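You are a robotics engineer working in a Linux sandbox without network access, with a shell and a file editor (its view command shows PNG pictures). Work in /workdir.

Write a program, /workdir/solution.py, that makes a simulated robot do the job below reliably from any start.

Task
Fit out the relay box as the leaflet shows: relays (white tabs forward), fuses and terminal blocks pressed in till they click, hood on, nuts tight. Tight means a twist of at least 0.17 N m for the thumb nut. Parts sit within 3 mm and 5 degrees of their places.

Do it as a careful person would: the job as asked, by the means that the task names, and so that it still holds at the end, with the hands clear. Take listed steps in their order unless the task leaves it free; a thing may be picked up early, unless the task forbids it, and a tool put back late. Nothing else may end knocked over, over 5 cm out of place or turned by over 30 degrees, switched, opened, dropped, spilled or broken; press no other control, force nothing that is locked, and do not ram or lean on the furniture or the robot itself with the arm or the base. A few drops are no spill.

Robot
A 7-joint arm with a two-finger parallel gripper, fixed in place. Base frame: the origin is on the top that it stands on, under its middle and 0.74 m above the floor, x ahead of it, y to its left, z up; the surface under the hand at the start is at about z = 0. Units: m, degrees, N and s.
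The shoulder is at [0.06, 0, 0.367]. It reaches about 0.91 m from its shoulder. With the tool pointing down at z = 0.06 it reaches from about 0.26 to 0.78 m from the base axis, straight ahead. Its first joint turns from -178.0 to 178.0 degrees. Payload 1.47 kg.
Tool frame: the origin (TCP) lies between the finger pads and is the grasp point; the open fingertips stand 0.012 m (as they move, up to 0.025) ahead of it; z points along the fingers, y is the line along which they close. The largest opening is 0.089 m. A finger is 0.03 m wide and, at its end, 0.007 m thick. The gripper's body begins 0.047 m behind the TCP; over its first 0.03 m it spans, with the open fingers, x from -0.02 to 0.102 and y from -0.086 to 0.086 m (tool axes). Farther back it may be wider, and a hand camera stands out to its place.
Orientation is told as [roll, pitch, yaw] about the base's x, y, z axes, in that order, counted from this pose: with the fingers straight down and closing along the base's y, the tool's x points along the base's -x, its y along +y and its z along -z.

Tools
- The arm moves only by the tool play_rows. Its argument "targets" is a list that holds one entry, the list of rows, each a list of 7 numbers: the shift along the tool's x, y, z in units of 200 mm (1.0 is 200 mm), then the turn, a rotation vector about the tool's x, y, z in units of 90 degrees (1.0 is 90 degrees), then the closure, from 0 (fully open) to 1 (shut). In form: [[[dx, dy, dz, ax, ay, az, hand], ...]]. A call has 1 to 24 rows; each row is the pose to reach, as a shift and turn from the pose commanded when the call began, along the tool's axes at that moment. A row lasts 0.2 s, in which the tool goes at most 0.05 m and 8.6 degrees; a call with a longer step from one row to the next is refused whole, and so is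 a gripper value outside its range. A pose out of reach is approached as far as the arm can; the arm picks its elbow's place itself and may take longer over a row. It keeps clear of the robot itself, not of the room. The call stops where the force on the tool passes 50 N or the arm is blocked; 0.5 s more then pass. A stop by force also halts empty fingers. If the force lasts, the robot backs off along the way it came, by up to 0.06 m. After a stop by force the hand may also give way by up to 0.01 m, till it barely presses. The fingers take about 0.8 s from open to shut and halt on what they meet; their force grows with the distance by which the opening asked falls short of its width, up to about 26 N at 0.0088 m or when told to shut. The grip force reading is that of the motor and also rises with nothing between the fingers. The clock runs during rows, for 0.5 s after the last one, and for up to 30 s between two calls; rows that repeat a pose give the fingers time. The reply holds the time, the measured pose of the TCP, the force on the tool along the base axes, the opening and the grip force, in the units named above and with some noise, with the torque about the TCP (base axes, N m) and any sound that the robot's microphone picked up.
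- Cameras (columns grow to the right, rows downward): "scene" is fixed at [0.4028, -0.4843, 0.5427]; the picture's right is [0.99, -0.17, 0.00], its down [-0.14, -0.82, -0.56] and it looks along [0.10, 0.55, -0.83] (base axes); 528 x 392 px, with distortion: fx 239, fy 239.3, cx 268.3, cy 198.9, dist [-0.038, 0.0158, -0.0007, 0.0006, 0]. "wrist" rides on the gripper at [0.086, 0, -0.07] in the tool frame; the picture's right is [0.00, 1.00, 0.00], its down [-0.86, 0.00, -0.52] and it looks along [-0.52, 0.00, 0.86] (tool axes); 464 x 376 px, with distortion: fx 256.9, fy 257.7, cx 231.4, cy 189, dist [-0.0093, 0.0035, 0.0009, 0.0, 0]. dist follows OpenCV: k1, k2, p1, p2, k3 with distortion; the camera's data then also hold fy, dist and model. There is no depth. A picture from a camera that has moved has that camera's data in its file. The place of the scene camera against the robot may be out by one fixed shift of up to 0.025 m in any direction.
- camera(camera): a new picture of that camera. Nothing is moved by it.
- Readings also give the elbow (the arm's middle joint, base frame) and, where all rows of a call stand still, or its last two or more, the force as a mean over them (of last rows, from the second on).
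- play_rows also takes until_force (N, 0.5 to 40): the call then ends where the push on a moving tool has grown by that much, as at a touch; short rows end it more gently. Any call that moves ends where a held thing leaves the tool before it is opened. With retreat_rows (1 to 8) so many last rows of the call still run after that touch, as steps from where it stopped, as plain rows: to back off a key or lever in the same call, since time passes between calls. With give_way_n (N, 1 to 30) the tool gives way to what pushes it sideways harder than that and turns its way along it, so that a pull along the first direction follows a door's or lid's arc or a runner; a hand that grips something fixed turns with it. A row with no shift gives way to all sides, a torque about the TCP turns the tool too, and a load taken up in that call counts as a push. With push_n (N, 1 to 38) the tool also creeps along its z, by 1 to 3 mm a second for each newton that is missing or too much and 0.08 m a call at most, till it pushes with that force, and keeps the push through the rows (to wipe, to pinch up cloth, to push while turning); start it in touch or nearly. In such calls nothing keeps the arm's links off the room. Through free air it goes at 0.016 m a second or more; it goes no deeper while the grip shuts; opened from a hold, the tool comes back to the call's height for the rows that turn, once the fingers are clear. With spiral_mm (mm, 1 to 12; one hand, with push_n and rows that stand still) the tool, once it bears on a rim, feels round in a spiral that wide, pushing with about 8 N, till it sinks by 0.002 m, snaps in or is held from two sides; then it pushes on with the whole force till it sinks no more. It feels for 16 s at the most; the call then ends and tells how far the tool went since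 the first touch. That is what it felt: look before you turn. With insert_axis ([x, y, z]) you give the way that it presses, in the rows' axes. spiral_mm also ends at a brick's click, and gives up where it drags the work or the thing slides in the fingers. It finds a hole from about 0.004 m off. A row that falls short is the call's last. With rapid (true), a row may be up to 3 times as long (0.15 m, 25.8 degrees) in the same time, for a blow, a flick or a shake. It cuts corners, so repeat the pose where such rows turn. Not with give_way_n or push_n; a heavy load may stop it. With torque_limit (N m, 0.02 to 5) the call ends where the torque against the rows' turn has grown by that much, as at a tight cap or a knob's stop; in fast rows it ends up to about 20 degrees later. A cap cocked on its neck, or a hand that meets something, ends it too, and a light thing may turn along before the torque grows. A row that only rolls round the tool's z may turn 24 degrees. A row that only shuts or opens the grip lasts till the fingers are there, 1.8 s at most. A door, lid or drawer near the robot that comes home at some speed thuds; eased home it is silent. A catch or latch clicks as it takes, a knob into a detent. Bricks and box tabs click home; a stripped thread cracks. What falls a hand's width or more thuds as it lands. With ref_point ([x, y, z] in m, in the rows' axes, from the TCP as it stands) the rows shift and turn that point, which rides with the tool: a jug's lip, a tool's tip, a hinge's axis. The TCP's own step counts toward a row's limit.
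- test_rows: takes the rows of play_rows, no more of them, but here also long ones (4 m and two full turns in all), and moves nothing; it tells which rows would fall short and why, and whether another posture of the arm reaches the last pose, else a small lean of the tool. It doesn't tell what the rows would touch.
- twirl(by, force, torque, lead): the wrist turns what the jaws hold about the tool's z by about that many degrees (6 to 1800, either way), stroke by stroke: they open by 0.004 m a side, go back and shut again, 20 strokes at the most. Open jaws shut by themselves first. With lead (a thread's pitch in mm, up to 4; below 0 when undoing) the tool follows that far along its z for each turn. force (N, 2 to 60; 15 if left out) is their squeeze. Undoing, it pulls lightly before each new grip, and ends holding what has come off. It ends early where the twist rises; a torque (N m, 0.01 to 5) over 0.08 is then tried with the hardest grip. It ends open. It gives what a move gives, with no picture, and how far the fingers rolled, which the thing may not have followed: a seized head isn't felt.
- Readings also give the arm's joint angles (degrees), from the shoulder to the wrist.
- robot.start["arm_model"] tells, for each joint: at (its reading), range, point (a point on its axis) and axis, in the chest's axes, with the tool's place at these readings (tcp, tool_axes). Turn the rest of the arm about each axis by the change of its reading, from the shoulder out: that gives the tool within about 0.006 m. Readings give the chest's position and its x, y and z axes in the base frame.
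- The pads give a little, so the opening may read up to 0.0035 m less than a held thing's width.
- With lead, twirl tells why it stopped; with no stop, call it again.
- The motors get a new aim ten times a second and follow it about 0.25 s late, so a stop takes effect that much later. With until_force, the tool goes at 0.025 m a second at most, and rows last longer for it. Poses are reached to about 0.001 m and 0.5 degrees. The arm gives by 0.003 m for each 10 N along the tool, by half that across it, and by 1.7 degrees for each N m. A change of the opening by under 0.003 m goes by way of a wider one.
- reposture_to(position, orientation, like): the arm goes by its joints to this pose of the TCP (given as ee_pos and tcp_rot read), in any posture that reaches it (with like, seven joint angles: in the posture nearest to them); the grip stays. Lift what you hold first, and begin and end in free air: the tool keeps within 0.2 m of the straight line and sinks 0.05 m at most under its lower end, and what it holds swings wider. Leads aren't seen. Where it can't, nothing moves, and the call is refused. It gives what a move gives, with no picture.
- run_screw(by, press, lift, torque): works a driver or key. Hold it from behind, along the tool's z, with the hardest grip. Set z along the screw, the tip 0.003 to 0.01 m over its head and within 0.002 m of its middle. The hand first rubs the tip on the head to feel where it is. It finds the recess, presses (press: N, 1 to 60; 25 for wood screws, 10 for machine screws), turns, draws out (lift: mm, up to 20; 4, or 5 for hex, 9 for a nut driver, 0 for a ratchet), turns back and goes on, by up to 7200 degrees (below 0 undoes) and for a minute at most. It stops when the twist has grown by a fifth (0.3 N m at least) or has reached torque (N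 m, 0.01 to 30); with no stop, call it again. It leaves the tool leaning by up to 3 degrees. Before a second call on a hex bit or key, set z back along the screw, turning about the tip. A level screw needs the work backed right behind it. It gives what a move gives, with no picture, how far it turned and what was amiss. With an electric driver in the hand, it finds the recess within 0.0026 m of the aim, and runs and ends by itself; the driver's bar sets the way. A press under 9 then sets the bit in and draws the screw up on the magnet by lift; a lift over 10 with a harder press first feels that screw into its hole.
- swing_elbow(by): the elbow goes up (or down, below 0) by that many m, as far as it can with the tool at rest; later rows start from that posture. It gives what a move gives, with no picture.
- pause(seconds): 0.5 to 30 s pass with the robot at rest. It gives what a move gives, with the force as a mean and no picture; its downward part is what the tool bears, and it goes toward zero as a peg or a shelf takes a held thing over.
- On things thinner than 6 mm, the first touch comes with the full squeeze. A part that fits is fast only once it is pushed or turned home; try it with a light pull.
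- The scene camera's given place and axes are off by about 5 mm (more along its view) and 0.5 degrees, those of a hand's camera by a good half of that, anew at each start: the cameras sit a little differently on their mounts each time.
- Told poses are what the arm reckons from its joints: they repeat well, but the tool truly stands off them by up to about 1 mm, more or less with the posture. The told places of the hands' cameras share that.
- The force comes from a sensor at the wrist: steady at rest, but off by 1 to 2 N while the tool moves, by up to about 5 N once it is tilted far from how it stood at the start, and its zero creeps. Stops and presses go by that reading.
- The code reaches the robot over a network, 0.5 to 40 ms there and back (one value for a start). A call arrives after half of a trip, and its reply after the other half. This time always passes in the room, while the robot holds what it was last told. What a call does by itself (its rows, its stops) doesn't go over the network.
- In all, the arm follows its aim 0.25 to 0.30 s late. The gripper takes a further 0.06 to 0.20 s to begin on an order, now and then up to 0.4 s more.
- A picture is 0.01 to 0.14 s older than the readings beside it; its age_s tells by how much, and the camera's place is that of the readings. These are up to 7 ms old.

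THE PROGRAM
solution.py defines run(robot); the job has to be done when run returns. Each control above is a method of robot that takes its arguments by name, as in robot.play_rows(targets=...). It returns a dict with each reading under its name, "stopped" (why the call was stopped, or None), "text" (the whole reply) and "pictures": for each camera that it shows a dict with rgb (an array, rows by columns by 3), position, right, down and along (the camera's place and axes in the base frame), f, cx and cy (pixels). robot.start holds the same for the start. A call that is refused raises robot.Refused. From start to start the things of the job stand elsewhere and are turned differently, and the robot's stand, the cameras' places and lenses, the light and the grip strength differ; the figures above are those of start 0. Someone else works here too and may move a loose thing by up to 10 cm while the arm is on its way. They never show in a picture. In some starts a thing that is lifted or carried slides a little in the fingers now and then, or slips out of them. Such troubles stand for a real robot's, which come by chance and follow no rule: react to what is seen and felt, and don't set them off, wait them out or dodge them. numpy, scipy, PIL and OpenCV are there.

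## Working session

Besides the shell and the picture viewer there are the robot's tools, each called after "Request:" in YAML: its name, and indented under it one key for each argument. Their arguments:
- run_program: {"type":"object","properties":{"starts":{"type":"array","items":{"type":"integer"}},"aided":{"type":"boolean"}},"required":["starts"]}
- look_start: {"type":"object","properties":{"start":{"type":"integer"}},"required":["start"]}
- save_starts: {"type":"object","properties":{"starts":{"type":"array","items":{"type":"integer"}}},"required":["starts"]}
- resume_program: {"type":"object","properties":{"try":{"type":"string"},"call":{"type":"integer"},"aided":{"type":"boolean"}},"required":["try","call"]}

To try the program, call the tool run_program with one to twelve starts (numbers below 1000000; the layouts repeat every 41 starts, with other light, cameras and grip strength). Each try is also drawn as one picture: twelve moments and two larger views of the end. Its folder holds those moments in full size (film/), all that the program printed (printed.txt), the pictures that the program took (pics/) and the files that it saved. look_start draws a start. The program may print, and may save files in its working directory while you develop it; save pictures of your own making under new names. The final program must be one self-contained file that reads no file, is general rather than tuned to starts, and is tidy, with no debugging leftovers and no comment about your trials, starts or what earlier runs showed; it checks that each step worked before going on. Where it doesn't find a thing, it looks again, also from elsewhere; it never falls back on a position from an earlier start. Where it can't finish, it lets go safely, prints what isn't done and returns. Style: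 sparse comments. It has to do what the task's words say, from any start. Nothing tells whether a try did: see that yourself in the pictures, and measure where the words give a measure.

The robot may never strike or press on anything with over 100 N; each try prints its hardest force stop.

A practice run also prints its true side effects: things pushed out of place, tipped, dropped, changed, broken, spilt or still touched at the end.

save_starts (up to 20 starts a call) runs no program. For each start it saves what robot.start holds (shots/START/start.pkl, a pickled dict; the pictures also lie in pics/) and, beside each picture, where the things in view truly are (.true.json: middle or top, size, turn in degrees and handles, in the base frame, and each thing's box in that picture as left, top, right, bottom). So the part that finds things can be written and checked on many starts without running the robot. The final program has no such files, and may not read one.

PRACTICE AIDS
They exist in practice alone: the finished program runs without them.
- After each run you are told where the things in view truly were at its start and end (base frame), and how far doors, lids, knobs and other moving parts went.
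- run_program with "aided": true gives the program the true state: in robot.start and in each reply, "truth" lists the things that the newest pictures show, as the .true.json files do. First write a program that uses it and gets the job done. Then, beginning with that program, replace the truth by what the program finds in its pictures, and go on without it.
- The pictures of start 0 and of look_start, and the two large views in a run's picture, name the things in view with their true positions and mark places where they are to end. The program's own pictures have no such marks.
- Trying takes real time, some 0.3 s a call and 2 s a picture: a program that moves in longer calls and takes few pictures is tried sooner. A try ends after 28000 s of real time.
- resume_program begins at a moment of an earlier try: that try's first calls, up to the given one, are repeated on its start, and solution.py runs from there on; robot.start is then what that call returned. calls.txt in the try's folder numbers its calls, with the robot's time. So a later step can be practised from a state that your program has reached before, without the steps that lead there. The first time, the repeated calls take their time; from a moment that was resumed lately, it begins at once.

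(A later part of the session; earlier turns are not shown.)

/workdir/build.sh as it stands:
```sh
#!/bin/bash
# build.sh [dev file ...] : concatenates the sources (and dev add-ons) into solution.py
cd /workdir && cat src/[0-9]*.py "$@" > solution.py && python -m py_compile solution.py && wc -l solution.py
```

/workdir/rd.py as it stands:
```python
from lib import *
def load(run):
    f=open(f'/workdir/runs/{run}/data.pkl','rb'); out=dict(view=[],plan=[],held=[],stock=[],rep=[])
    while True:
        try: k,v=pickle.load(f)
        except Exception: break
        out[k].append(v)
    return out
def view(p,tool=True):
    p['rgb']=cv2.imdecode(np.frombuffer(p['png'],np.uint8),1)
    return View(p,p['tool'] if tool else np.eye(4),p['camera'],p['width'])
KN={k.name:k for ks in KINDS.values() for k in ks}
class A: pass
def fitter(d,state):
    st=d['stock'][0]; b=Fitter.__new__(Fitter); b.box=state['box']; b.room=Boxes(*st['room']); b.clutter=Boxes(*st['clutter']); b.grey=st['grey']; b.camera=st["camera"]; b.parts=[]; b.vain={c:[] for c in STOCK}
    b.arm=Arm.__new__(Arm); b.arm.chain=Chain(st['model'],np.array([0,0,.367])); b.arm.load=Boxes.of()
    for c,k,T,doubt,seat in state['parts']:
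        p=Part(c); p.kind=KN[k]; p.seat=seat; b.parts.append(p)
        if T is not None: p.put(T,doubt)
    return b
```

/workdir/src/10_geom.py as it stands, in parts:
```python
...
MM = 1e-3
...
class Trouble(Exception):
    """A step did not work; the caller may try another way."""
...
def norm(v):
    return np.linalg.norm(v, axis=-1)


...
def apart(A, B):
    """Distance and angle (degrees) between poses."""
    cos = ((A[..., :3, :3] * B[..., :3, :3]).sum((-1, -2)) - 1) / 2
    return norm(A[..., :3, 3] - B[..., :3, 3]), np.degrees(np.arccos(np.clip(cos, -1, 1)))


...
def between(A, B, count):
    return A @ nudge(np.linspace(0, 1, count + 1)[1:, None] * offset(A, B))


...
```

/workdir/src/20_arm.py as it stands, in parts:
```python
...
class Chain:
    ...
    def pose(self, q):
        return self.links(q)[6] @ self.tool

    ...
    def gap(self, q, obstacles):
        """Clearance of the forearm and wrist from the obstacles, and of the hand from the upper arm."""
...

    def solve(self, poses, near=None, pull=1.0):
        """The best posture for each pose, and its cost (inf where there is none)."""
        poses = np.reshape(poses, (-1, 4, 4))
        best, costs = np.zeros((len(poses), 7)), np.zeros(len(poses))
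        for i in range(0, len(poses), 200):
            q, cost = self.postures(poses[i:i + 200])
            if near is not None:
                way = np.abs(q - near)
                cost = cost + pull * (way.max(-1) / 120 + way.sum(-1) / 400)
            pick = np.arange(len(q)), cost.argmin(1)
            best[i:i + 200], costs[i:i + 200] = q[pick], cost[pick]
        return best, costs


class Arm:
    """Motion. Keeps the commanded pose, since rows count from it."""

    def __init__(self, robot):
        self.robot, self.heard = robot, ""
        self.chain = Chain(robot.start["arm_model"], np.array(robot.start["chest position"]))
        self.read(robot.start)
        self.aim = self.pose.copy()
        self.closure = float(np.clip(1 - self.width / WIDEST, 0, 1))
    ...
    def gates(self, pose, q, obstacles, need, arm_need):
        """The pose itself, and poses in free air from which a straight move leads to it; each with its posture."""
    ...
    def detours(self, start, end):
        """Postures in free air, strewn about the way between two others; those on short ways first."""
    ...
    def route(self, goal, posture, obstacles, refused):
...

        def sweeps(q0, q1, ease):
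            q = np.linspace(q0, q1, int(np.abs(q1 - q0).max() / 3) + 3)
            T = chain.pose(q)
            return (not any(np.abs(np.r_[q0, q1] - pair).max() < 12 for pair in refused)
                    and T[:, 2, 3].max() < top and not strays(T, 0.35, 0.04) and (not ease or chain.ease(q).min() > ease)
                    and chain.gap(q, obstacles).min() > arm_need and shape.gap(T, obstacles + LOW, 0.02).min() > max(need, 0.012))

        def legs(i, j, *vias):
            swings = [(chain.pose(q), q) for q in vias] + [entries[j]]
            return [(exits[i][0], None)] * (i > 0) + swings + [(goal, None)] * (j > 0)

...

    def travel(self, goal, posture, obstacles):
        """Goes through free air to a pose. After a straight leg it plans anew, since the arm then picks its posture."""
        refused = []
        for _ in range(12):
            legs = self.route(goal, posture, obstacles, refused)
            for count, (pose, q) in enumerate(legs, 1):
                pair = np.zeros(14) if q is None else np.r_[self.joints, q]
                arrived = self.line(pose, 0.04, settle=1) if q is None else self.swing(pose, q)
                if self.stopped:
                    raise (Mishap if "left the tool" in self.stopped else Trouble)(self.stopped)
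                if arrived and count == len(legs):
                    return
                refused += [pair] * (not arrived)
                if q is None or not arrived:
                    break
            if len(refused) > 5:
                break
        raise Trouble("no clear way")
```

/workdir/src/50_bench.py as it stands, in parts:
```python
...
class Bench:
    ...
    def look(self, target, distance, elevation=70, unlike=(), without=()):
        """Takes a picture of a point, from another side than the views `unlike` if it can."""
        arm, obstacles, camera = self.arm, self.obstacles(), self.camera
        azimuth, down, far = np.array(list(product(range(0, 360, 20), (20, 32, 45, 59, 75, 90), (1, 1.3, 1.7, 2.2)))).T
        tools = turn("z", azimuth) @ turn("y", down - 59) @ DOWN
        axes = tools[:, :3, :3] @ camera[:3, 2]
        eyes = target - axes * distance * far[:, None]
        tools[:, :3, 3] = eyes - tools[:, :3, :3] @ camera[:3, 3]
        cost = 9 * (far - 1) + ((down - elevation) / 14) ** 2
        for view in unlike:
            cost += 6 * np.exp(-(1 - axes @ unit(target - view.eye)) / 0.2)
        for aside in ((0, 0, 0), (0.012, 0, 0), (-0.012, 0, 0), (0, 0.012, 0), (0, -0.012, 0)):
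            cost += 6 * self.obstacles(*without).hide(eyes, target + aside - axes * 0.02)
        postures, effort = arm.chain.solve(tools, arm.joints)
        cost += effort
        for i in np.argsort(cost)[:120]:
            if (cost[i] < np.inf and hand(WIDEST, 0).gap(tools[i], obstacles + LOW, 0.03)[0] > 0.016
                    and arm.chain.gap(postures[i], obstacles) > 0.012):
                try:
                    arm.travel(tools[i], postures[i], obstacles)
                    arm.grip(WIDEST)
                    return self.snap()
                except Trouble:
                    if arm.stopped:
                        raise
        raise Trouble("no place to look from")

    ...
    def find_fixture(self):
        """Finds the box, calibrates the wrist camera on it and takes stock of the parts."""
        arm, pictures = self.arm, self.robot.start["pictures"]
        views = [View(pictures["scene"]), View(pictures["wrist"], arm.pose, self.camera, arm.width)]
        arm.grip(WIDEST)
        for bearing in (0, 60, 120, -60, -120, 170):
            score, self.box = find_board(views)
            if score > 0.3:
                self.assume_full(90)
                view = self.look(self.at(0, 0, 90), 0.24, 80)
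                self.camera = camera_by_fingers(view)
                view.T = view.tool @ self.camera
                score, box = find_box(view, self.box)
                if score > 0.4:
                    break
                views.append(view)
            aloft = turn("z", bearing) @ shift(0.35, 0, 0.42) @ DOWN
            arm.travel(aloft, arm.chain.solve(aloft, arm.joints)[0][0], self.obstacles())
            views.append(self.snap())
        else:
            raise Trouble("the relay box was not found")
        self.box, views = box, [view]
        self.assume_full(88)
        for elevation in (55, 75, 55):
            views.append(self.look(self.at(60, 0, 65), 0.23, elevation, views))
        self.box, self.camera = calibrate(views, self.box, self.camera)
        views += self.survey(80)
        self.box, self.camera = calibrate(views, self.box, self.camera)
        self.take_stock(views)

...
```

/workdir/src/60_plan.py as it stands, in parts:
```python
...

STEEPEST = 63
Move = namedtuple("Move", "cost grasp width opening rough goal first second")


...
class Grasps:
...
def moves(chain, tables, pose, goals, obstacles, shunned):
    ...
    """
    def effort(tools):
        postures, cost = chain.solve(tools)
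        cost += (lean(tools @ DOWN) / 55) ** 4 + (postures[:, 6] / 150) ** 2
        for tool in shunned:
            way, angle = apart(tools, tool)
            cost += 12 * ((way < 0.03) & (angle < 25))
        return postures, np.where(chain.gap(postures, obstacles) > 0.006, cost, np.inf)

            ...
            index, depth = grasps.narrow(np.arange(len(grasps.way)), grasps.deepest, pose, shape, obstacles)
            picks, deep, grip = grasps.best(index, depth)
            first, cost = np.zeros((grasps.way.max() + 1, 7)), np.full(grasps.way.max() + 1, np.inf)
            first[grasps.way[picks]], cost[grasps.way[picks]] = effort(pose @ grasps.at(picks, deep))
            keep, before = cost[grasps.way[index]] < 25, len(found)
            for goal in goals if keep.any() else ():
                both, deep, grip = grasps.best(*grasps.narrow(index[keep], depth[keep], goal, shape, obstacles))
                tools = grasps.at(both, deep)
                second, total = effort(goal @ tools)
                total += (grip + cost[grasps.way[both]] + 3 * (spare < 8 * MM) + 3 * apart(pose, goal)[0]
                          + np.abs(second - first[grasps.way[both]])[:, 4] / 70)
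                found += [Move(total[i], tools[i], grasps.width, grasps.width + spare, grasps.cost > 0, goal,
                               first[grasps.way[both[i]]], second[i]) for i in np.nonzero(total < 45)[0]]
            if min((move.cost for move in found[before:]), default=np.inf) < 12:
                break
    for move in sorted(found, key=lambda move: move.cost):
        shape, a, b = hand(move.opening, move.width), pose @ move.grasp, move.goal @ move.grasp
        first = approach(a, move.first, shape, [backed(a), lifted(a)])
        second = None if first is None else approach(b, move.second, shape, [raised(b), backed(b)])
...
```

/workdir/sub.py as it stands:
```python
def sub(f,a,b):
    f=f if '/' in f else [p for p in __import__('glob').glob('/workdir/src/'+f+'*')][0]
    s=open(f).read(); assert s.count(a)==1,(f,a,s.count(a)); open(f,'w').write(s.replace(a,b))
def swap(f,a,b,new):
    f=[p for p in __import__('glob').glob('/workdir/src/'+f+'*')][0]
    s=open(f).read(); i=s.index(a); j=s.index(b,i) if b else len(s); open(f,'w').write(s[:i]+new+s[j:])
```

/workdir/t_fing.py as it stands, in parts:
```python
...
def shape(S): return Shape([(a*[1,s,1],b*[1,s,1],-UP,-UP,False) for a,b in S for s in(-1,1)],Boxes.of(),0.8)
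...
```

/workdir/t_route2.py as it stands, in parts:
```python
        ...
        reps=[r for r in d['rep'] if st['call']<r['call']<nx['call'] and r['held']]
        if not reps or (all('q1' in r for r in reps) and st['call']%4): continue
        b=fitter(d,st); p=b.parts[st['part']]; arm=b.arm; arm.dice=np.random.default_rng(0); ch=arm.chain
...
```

```bash
cd /workdir; cat > /tmp/e2.py <<'E'
import sys; sys.path.insert(0,'/workdir')
from sub import *
swap('20','''    def solve(self''','''class Arm:''','''    def solve(self, poses, near=0, pull=0):
        """The best posture for each pose, and its cost (inf where there is none); `pull` draws the joints to `near`."""
        poses = np.reshape(poses, (-1, 4, 4))
        near = np.broadcast_to(near, (len(poses), 7))
        best, costs = np.zeros((len(poses), 7)), np.zeros(len(poses))
        for i in range(0, len(poses), 200):
            q, cost = self.postures(poses[i:i + 200])
            way = np.abs(q - near[i:i + 200, None]) * pull
            cost = cost + way.max(-1) / 120 + way.sum(-1) / 400
            pick = np.arange(len(q)), cost.argmin(1)
            best[i:i + 200], costs[i:i + 200] = q[pick], cost[pick]
        return best, costs


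''')
sub('50','arm.chain.solve(tools, arm.joints)','arm.chain.solve(tools, arm.joints, 1)')
sub('50','arm.chain.solve(aloft, arm.joints)','arm.chain.solve(aloft, arm.joints, 1)')
sub('70','arm.chain.solve(tools, arm.joints)','arm.chain.solve(tools, arm.joints, 2)')
sub('60','''    def effort(tools):
        postures, cost = chain.solve(tools)''','''    def effort(tools, near=0, pull=0):
        postures, cost = chain.solve(tools, near, pull)''')
sub('60','''second, total = effort(goal @ tools)
                total += (grip + cost[grasps.way[both]] + 3 * (spare < 8 * MM) + 3 * apart(pose, goal)[0]
                          + np.abs(second - first[grasps.way[both]])[:, 4] / 70)''','''second, total = effort(goal @ tools, first[grasps.way[both]], WRIST_ROLL)
                total += grip + cost[grasps.way[both]] + 3 * (spare < 8 * MM) + 3 * apart(pose, goal)[0]''')
sub('60','''STEEPEST = 63
''','''STEEPEST = 63
WRIST_ROLL = np.array([0, 0, 0, 0, 1.6, 0, 0])
''')
swap('20','''        def legs(i, j, *vias):''','''    def travel(self''','''        def link(via, paths, ease):
            """The nearest of the paths that can go on to a posture, with that leg added."""
            for path in sorted(paths, key=lambda path: norm(path[-1][1] - via) + 25 * len(path))[:4]:
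                if sweeps(path[-1][1], via, ease):
                    return path + [(chain.pose(via), via)]

        way, angle = apart(self.aim, goal)
        if angle < 40 and way < 0.2 and np.abs(posture - self.joints).max() < 45 and not refused:
            if shape.gap(between(self.aim, goal, 12), obstacles, 0.02).min() > need:
                return [(goal, None)]
        exits, entries = (self.gates(*end, obstacles, need, arm_need) for end in ((self.aim, self.joints), (goal, posture)))
        (akin,), (cost,) = chain.solve(goal, self.joints, 4)
        if len(self.load.T) and abs(akin[4] - posture[4]) > 60 and cost < 12 and chain.gap(akin, obstacles) > 0.04:
            entries += self.gates(goal, akin, obstacles, need, arm_need)
        for ease in (0.017, 0.012, 0) if len(self.load.T) else (0,):
            heads, tails = ([[gate] for gate in gates if sweeps(gate[1], gate[1], ease)] for gates in (exits, entries))
            pairs = (pair for _, pair in sorted(zip(np.add.outer(range(len(heads)), range(len(tails))).flat, product(heads, tails)),
                                                key=lambda ranked: ranked[0]))
            path = next((head + tail for head, tail in pairs if sweeps(head[0][1], tail[0][1], ease)), None)
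            for via in self.detours(self.joints, posture)[:500] if heads and tails and not path else ():
                head, tail = (link(via, paths, ease) for paths in (heads, tails)) if sweeps(via, via, ease) else (None, None)
                if head and tail:
                    path = head + tail[-2::-1]
                    break
                heads, tails = heads + [head] * bool(head), tails + [tail] * bool(tail)
            if path:
                return [(path[0][0], None)] * (path[0][0] is not self.aim) + path[1:] + [(goal, None)] * (path[-1][0] is not goal)
        raise Trouble("no clear way")

''')
sub('20','''        def sweeps(q0, q1, ease):
            q = np.linspace(q0, q1, int(np.abs(q1 - q0).max() / 3) + 3)
            T = chain.pose(q)
            return (not any(np.abs(np.r_[q0, q1] - pair).max() < 12 for pair in refused)''','''        def sweeps(q0, q1, ease):
            q = np.linspace(q0, q1, int(np.abs(q1 - q0).max() / 3) + 3)
            T = chain.pose(q)
            return (not any(np.abs(np.r_[q0, q1] - pair).max() < 12 for pair in refused)''')
sub('20','''refused += [pair] * (not arrived)''','''refused += [pair, np.roll(pair, 7)] * (not arrived)''')
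sub('20','''if len(refused) > 5:''','''if len(refused) > 10:''')
E
python /tmp/e2.py; grep -n "solve(" src/*.py; export OMP_NUM_THREADS=1 OPENBLAS_NUM_THREADS=1; sed -i "s/and st\['call'\]%4)/and st['call']%16)/" t_route2.py; (python t_route2.py 019_start59 019_start65 019_start58 019_start61 019_start70 > a.txt 2>&1 & python t_route2.py 019_start77 019_start80 019_start71 019_start81 019_start76 > b.txt 2>&1; wait); cat a.txt b.txt | sed 's/  */ /g; s/\. / /g; s/\.\]/]/g' | cut -c1-250
```

```text
src/20_arm.py:144:    def solve(self, poses, near=0, pull=0):
src/20_arm.py:252:            (near,), (cost,) = chain.solve(T, q, 20)
src/20_arm.py:298:        (akin,), (cost,) = chain.solve(goal, self.joints, 4)
src/40_vision.py:123:            step = np.linalg.solve(H + stiff, (member @ ((w * miss)[:, None] * J) + pull)[..., None])[..., 0]
src/40_vision.py:164:            step = np.linalg.solve((J.T * w) @ J + stiff, (J.T * w) @ miss + pull)
src/50_bench.py:66:        postures, effort = arm.chain.solve(tools, arm.joints, 1)
src/50_bench.py:102:            arm.travel(aloft, arm.chain.solve(aloft, arm.joints, 1)[0][0], self.obstacles())
src/60_plan.py:112:        postures, cost = chain.solve(tools, near, pull)
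src/60_plan.py:122:        postures, cost = chain.solve(np.array(ends), posture, 10)
src/70_job.py:323:        postures, cost = arm.chain.solve(tools, arm.joints, 2)
src/70_job.py:328:                arm.travel(above, arm.chain.solve(above, postures[i], 10)[0][0], obstacles)
59 192 purple fuse stand REF 0.1s ease 35 (39 19) [-78 55 -2 80 9 87 6] line z130 | [ -2 38 -65 113 34 12 10] tilt45 | line z79
59 254 white fuse stand REF 0.1s ease 35 (34 19) [-89 60 1 72 0 90 2] line z130 | [ -2 38 -65 113 34 12 10] tilt45 | line z79
59 352 6-way block seat 0.1s ease 22 (36 22) [-74 55 -2 75 2 50 14] line z130 | [-43 6 -4 157 1 17 42] tilt0
59 415 black nut seat REF 1.9s ease 17 (22 28) [-73 29 67 157 110 -28 78] line z125 | [-38 14 21 155 82 -36 52] tilt35 | [-27 -8 -15 166 51 -35 36] tilt50 | [ -1 9 -6 157 18 -34 24] tilt50 | [-26 15 -38 155 -7 -26 20] tilt48 | [ -8 26 -31 133 31 -7 2
65 277 purple fuse stand REF 0.7s ease 19 (38 21) [-73 59 -6 136 -70 -67 -14] line z209 | [-28 44 -16 115 -50 -29 -73] tilt69 | [-35 45 -35 110 -29 -25 -57] tilt52 | [ -8 44 -14 91 -50 6 -102] tilt52 | line z82
65 369 purple fuse stand REF 0.2s ease 27 (41 26) [-32 37 -33 129 101 47 38] line z130 | [ 33 57 -51 102 43 2 14] tilt50 | line z81
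65 430 white fuse stand REF 0.3s ease 29 (47 21) [-42 42 2 109 53 57 34] line z199 | [-22 35 -16 102 61 32 30] tilt43 | [ 41 50 -54 111 38 5 18] tilt45 | line z80
65 495 3-way block seat REF 0.1s ease 35 (10 37) [-26 9 25 164 156 -9 -86] line z320 | [-29 32 38 123 146 -36 78] tilt17
65 697 black nut stand REF 0.1s ease 50 (38 52) [ 17 7 1 160 -17 32 -10] line z130 | [-57 17 9 129 -11 53 -10] tilt21 | line z71
58 301 white fuse stand REF 0.2s ease 27 (21 25) [-26 56 20 92 45 -3 110] line z150 | [ 33 57 -51 102 43 2 14] tilt50 | line z80
58 416 3-way block seat 0.1s ease 24 (29 24) [-29 62 0 62 -0 56 54] line z130 | [ 4 8 -5 153 2 19 42] tilt1
58 505 black nut seat REF 0.1s ease 27 (13 38) [-11 11 24 159 157 -12 -18] line z180 | [-33 54 50 88 134 -60 14] tilt16
61 170 red fuse stand REF 0.1s ease 28 (39 24) [-69 50 7 94 54 39 62] line z130 | [ 0 43 -66 114 46 6 2] tilt50 | line z81
61 523 black nut seat REF 0.1s ease 13 (11 26) [-126 7 64 169 -39 10 -154] line z108 | [-92 2 53 150 -3 28 -6] tilt15
70 202 yellow fuse stand REF 0.2s ease 17 (34 19) [-77 57 -3 136 -72 -60 -14] line z140 | [-20 47 -22 109 -56 -32 -68] tilt65 | [-12 45 -25 106 -44 -20 -75] tilt45 | [ 6 49 -31 93 -49 -4 -94] tilt48 | line z80
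70 284 yellow fuse stand REF 0.1s ease 30 (40 23) [-47 34 -19 130 103 45 30] line z130 | [ 41 50 -54 111 38 5 18] tilt45 | line z79
77 338 white fuse stand REF 0.2s ease 17 (32 19) [-76 54 -1 139 -69 -57 -14] line z150 | [-20 46 -22 109 -55 -31 -68] tilt64 | [-12 44 -25 106 -43 -19 -75] tilt45 | [ 7 49 -31 93 -49 -4 -94] tilt48 | line z80
77 449 white fuse stand REF 1.2s ease 23 (30 23) [-79 30 19 137 91 30 22] line z247 | [-57 27 -24 96 50 15 5] tilt59 | [-44 30 -37 121 32 27 7] tilt49 | [ 41 50 -54 111 38 5 18] tilt45 | line z80
77 620 black nut seat REF 0.1s ease 28 (11 43) [-10 10 26 161 157 -11 -14] line z180 | [-22 32 47 119 146 -43 2] tilt12
80 31 blue relay stand REF 0.1s ease 27 (28 25) [-78 46 -5 158 -71 -52 -30] line z130 | [ -29 51 -3 96 -108 -48 -134] tilt45 | line z90
80 112 blue relay seat 0.1s ease 31 (39 31) [ 15 26 -2 126 2 27 58] line z130 | [ 13 14 -1 142 1 24 -34] tilt0
80 176 red fuse table 0.1s ease 31 (42 27) [-30 48 -0 90 -2 44 -46] line z130 | [-87 3 33 152 2 30 34] tilt7 | line z67
80 240 yellow fuse table 0.1s ease 28 (33 21) [-27 60 2 69 -2 49 6] line z130 | [-58 1 6 156 -0 24 38] tilt3 | line z67
80 303 purple fuse stand REF 0.2s ease 18 (28 22) [-46 66 2 61 6 94 10] line z200 | [-11 49 1 89 35 15 4] tilt31 | [ -2 45 -12 109 41 -17 -1] tilt44 | [ 10 47 -5 110 56 -37 -6] tilt55 | line z79
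80 347 white fuse stand REF 0.2s ease 35 (34 15) [-30 67 10 64 46 45 74] line z130 | [ 41 40 -63 109 31 13 14] tilt45 | line z80
80 495 black nut seat REF 0.1s ease 24 (16 44) [ 1 15 32 155 148 -15 -22] line z180 | [-22 32 47 119 146 -43 2] tilt12
71 520 black nut seat REF 0.1s ease 27 (13 38) [ -36 11 -27 159 -154 -12 118] line z180 | [ 19 25 -53 130 -147 -38 2] tilt11
81 240 yellow fuse seat 0.1s ease 26 (32 16) [-49 20 -3 138 3 21 -54] line z130 | [-67 -10 51 164 20 24 -34] tilt6 | line z106
81 373 3-way block seat REF 0.1s ease 22 (13 25) [ -66 11 29 159 157 -13 -154] line z150 | [-62 18 48 146 146 -25 -74] tilt1
81 464 3-way block stand 0.1s ease 53 (52 53) [-45 45 -27 116 6 72 158] line z130 | [-26 19 -12 133 -22 63 -22] tilt50 | line z79
81 528 6-way block stand 0.1s ease 37 (36 44) [-37 28 -0 126 10 23 122] line z130 | [-59 22 -11 124 9 40 14] tilt5 | line z84
81 704 black nut seat REF 0.1s ease 12 (10 34) [ 1 8 -24 164 -159 -9 90] line z150 | [ 41 21 -57 136 -149 -36 -10] tilt1
76 320 3-way block table 0.1s ease 40 (24 36) [-10 4 2 166 -11 20 -10] line z130 | [-64 11 16 141 -17 37 -34] tilt11 | line z68
76 467 black nut seat REF 0.1s ease 22 (12 37) [ 30 10 26 160 156 -11 -94] line z150 | [-13 25 51 130 148 -38 -14] tilt2
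76 536 black nut seat REF 0.1s ease 20 (11 38) [ 13 10 27 161 156 -11 -74] line z150 | [-10 25 49 129 149 -38 -14] tilt1
```

```bash
cd /workdir; cat > /tmp/e3.py <<'E'
import sys; sys.path.insert(0,'/workdir')
from sub import *
swap('20','''            pairs = (pair for _''','''            for via in self.detours''','''            order = sorted(product(range(len(heads)), range(len(tails))), key=sum)
            path = next((heads[i] + tails[j] for i, j in order if sweeps(heads[i][0][1], tails[j][0][1], ease)), None)
''')
E
python /tmp/e3.py; export OMP_NUM_THREADS=1 OPENBLAS_NUM_THREADS=1; python t_route2.py 019_start59 | cut -c1-200; ./build.sh dev/log.py; python -m pyflakes solution.py 2>/dev/null | head; cp solution.py keep_020.py
```

```text
59 192 purple fuse stand REF 0.1s ease 35 (39 19) [-78.  55.  -2.  80.   9.  87.   6.] line z130 | [ -2.  38. -65. 113.  34.  12.  10.] tilt45 | line z79
59 254 white fuse stand REF 0.1s ease 35 (34 19) [-89.  60.   1.  72.   0.  90.   2.] line z130 | [ -2.  38. -65. 113.  34.  12.  10.] tilt45 | line z79
59 352 6-way block seat  0.1s ease 22 (36 22) [-74.  55.  -2.  75.   2.  50.  14.] line z130 | [-43.   6.  -4. 157.   1.  17.  42.] tilt0
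59 415 black nut seat REF 2.1s ease 17 (22 28) [-73.  29.  67. 157. 110. -28.  78.] line z125 | [-38.  14.  21. 155.  82. -36.  52.] tilt35 | [-27.  -8. -15. 166.  51. -35.  36.] tilt50 | [ -1.   9.  
1877 solution.py
```

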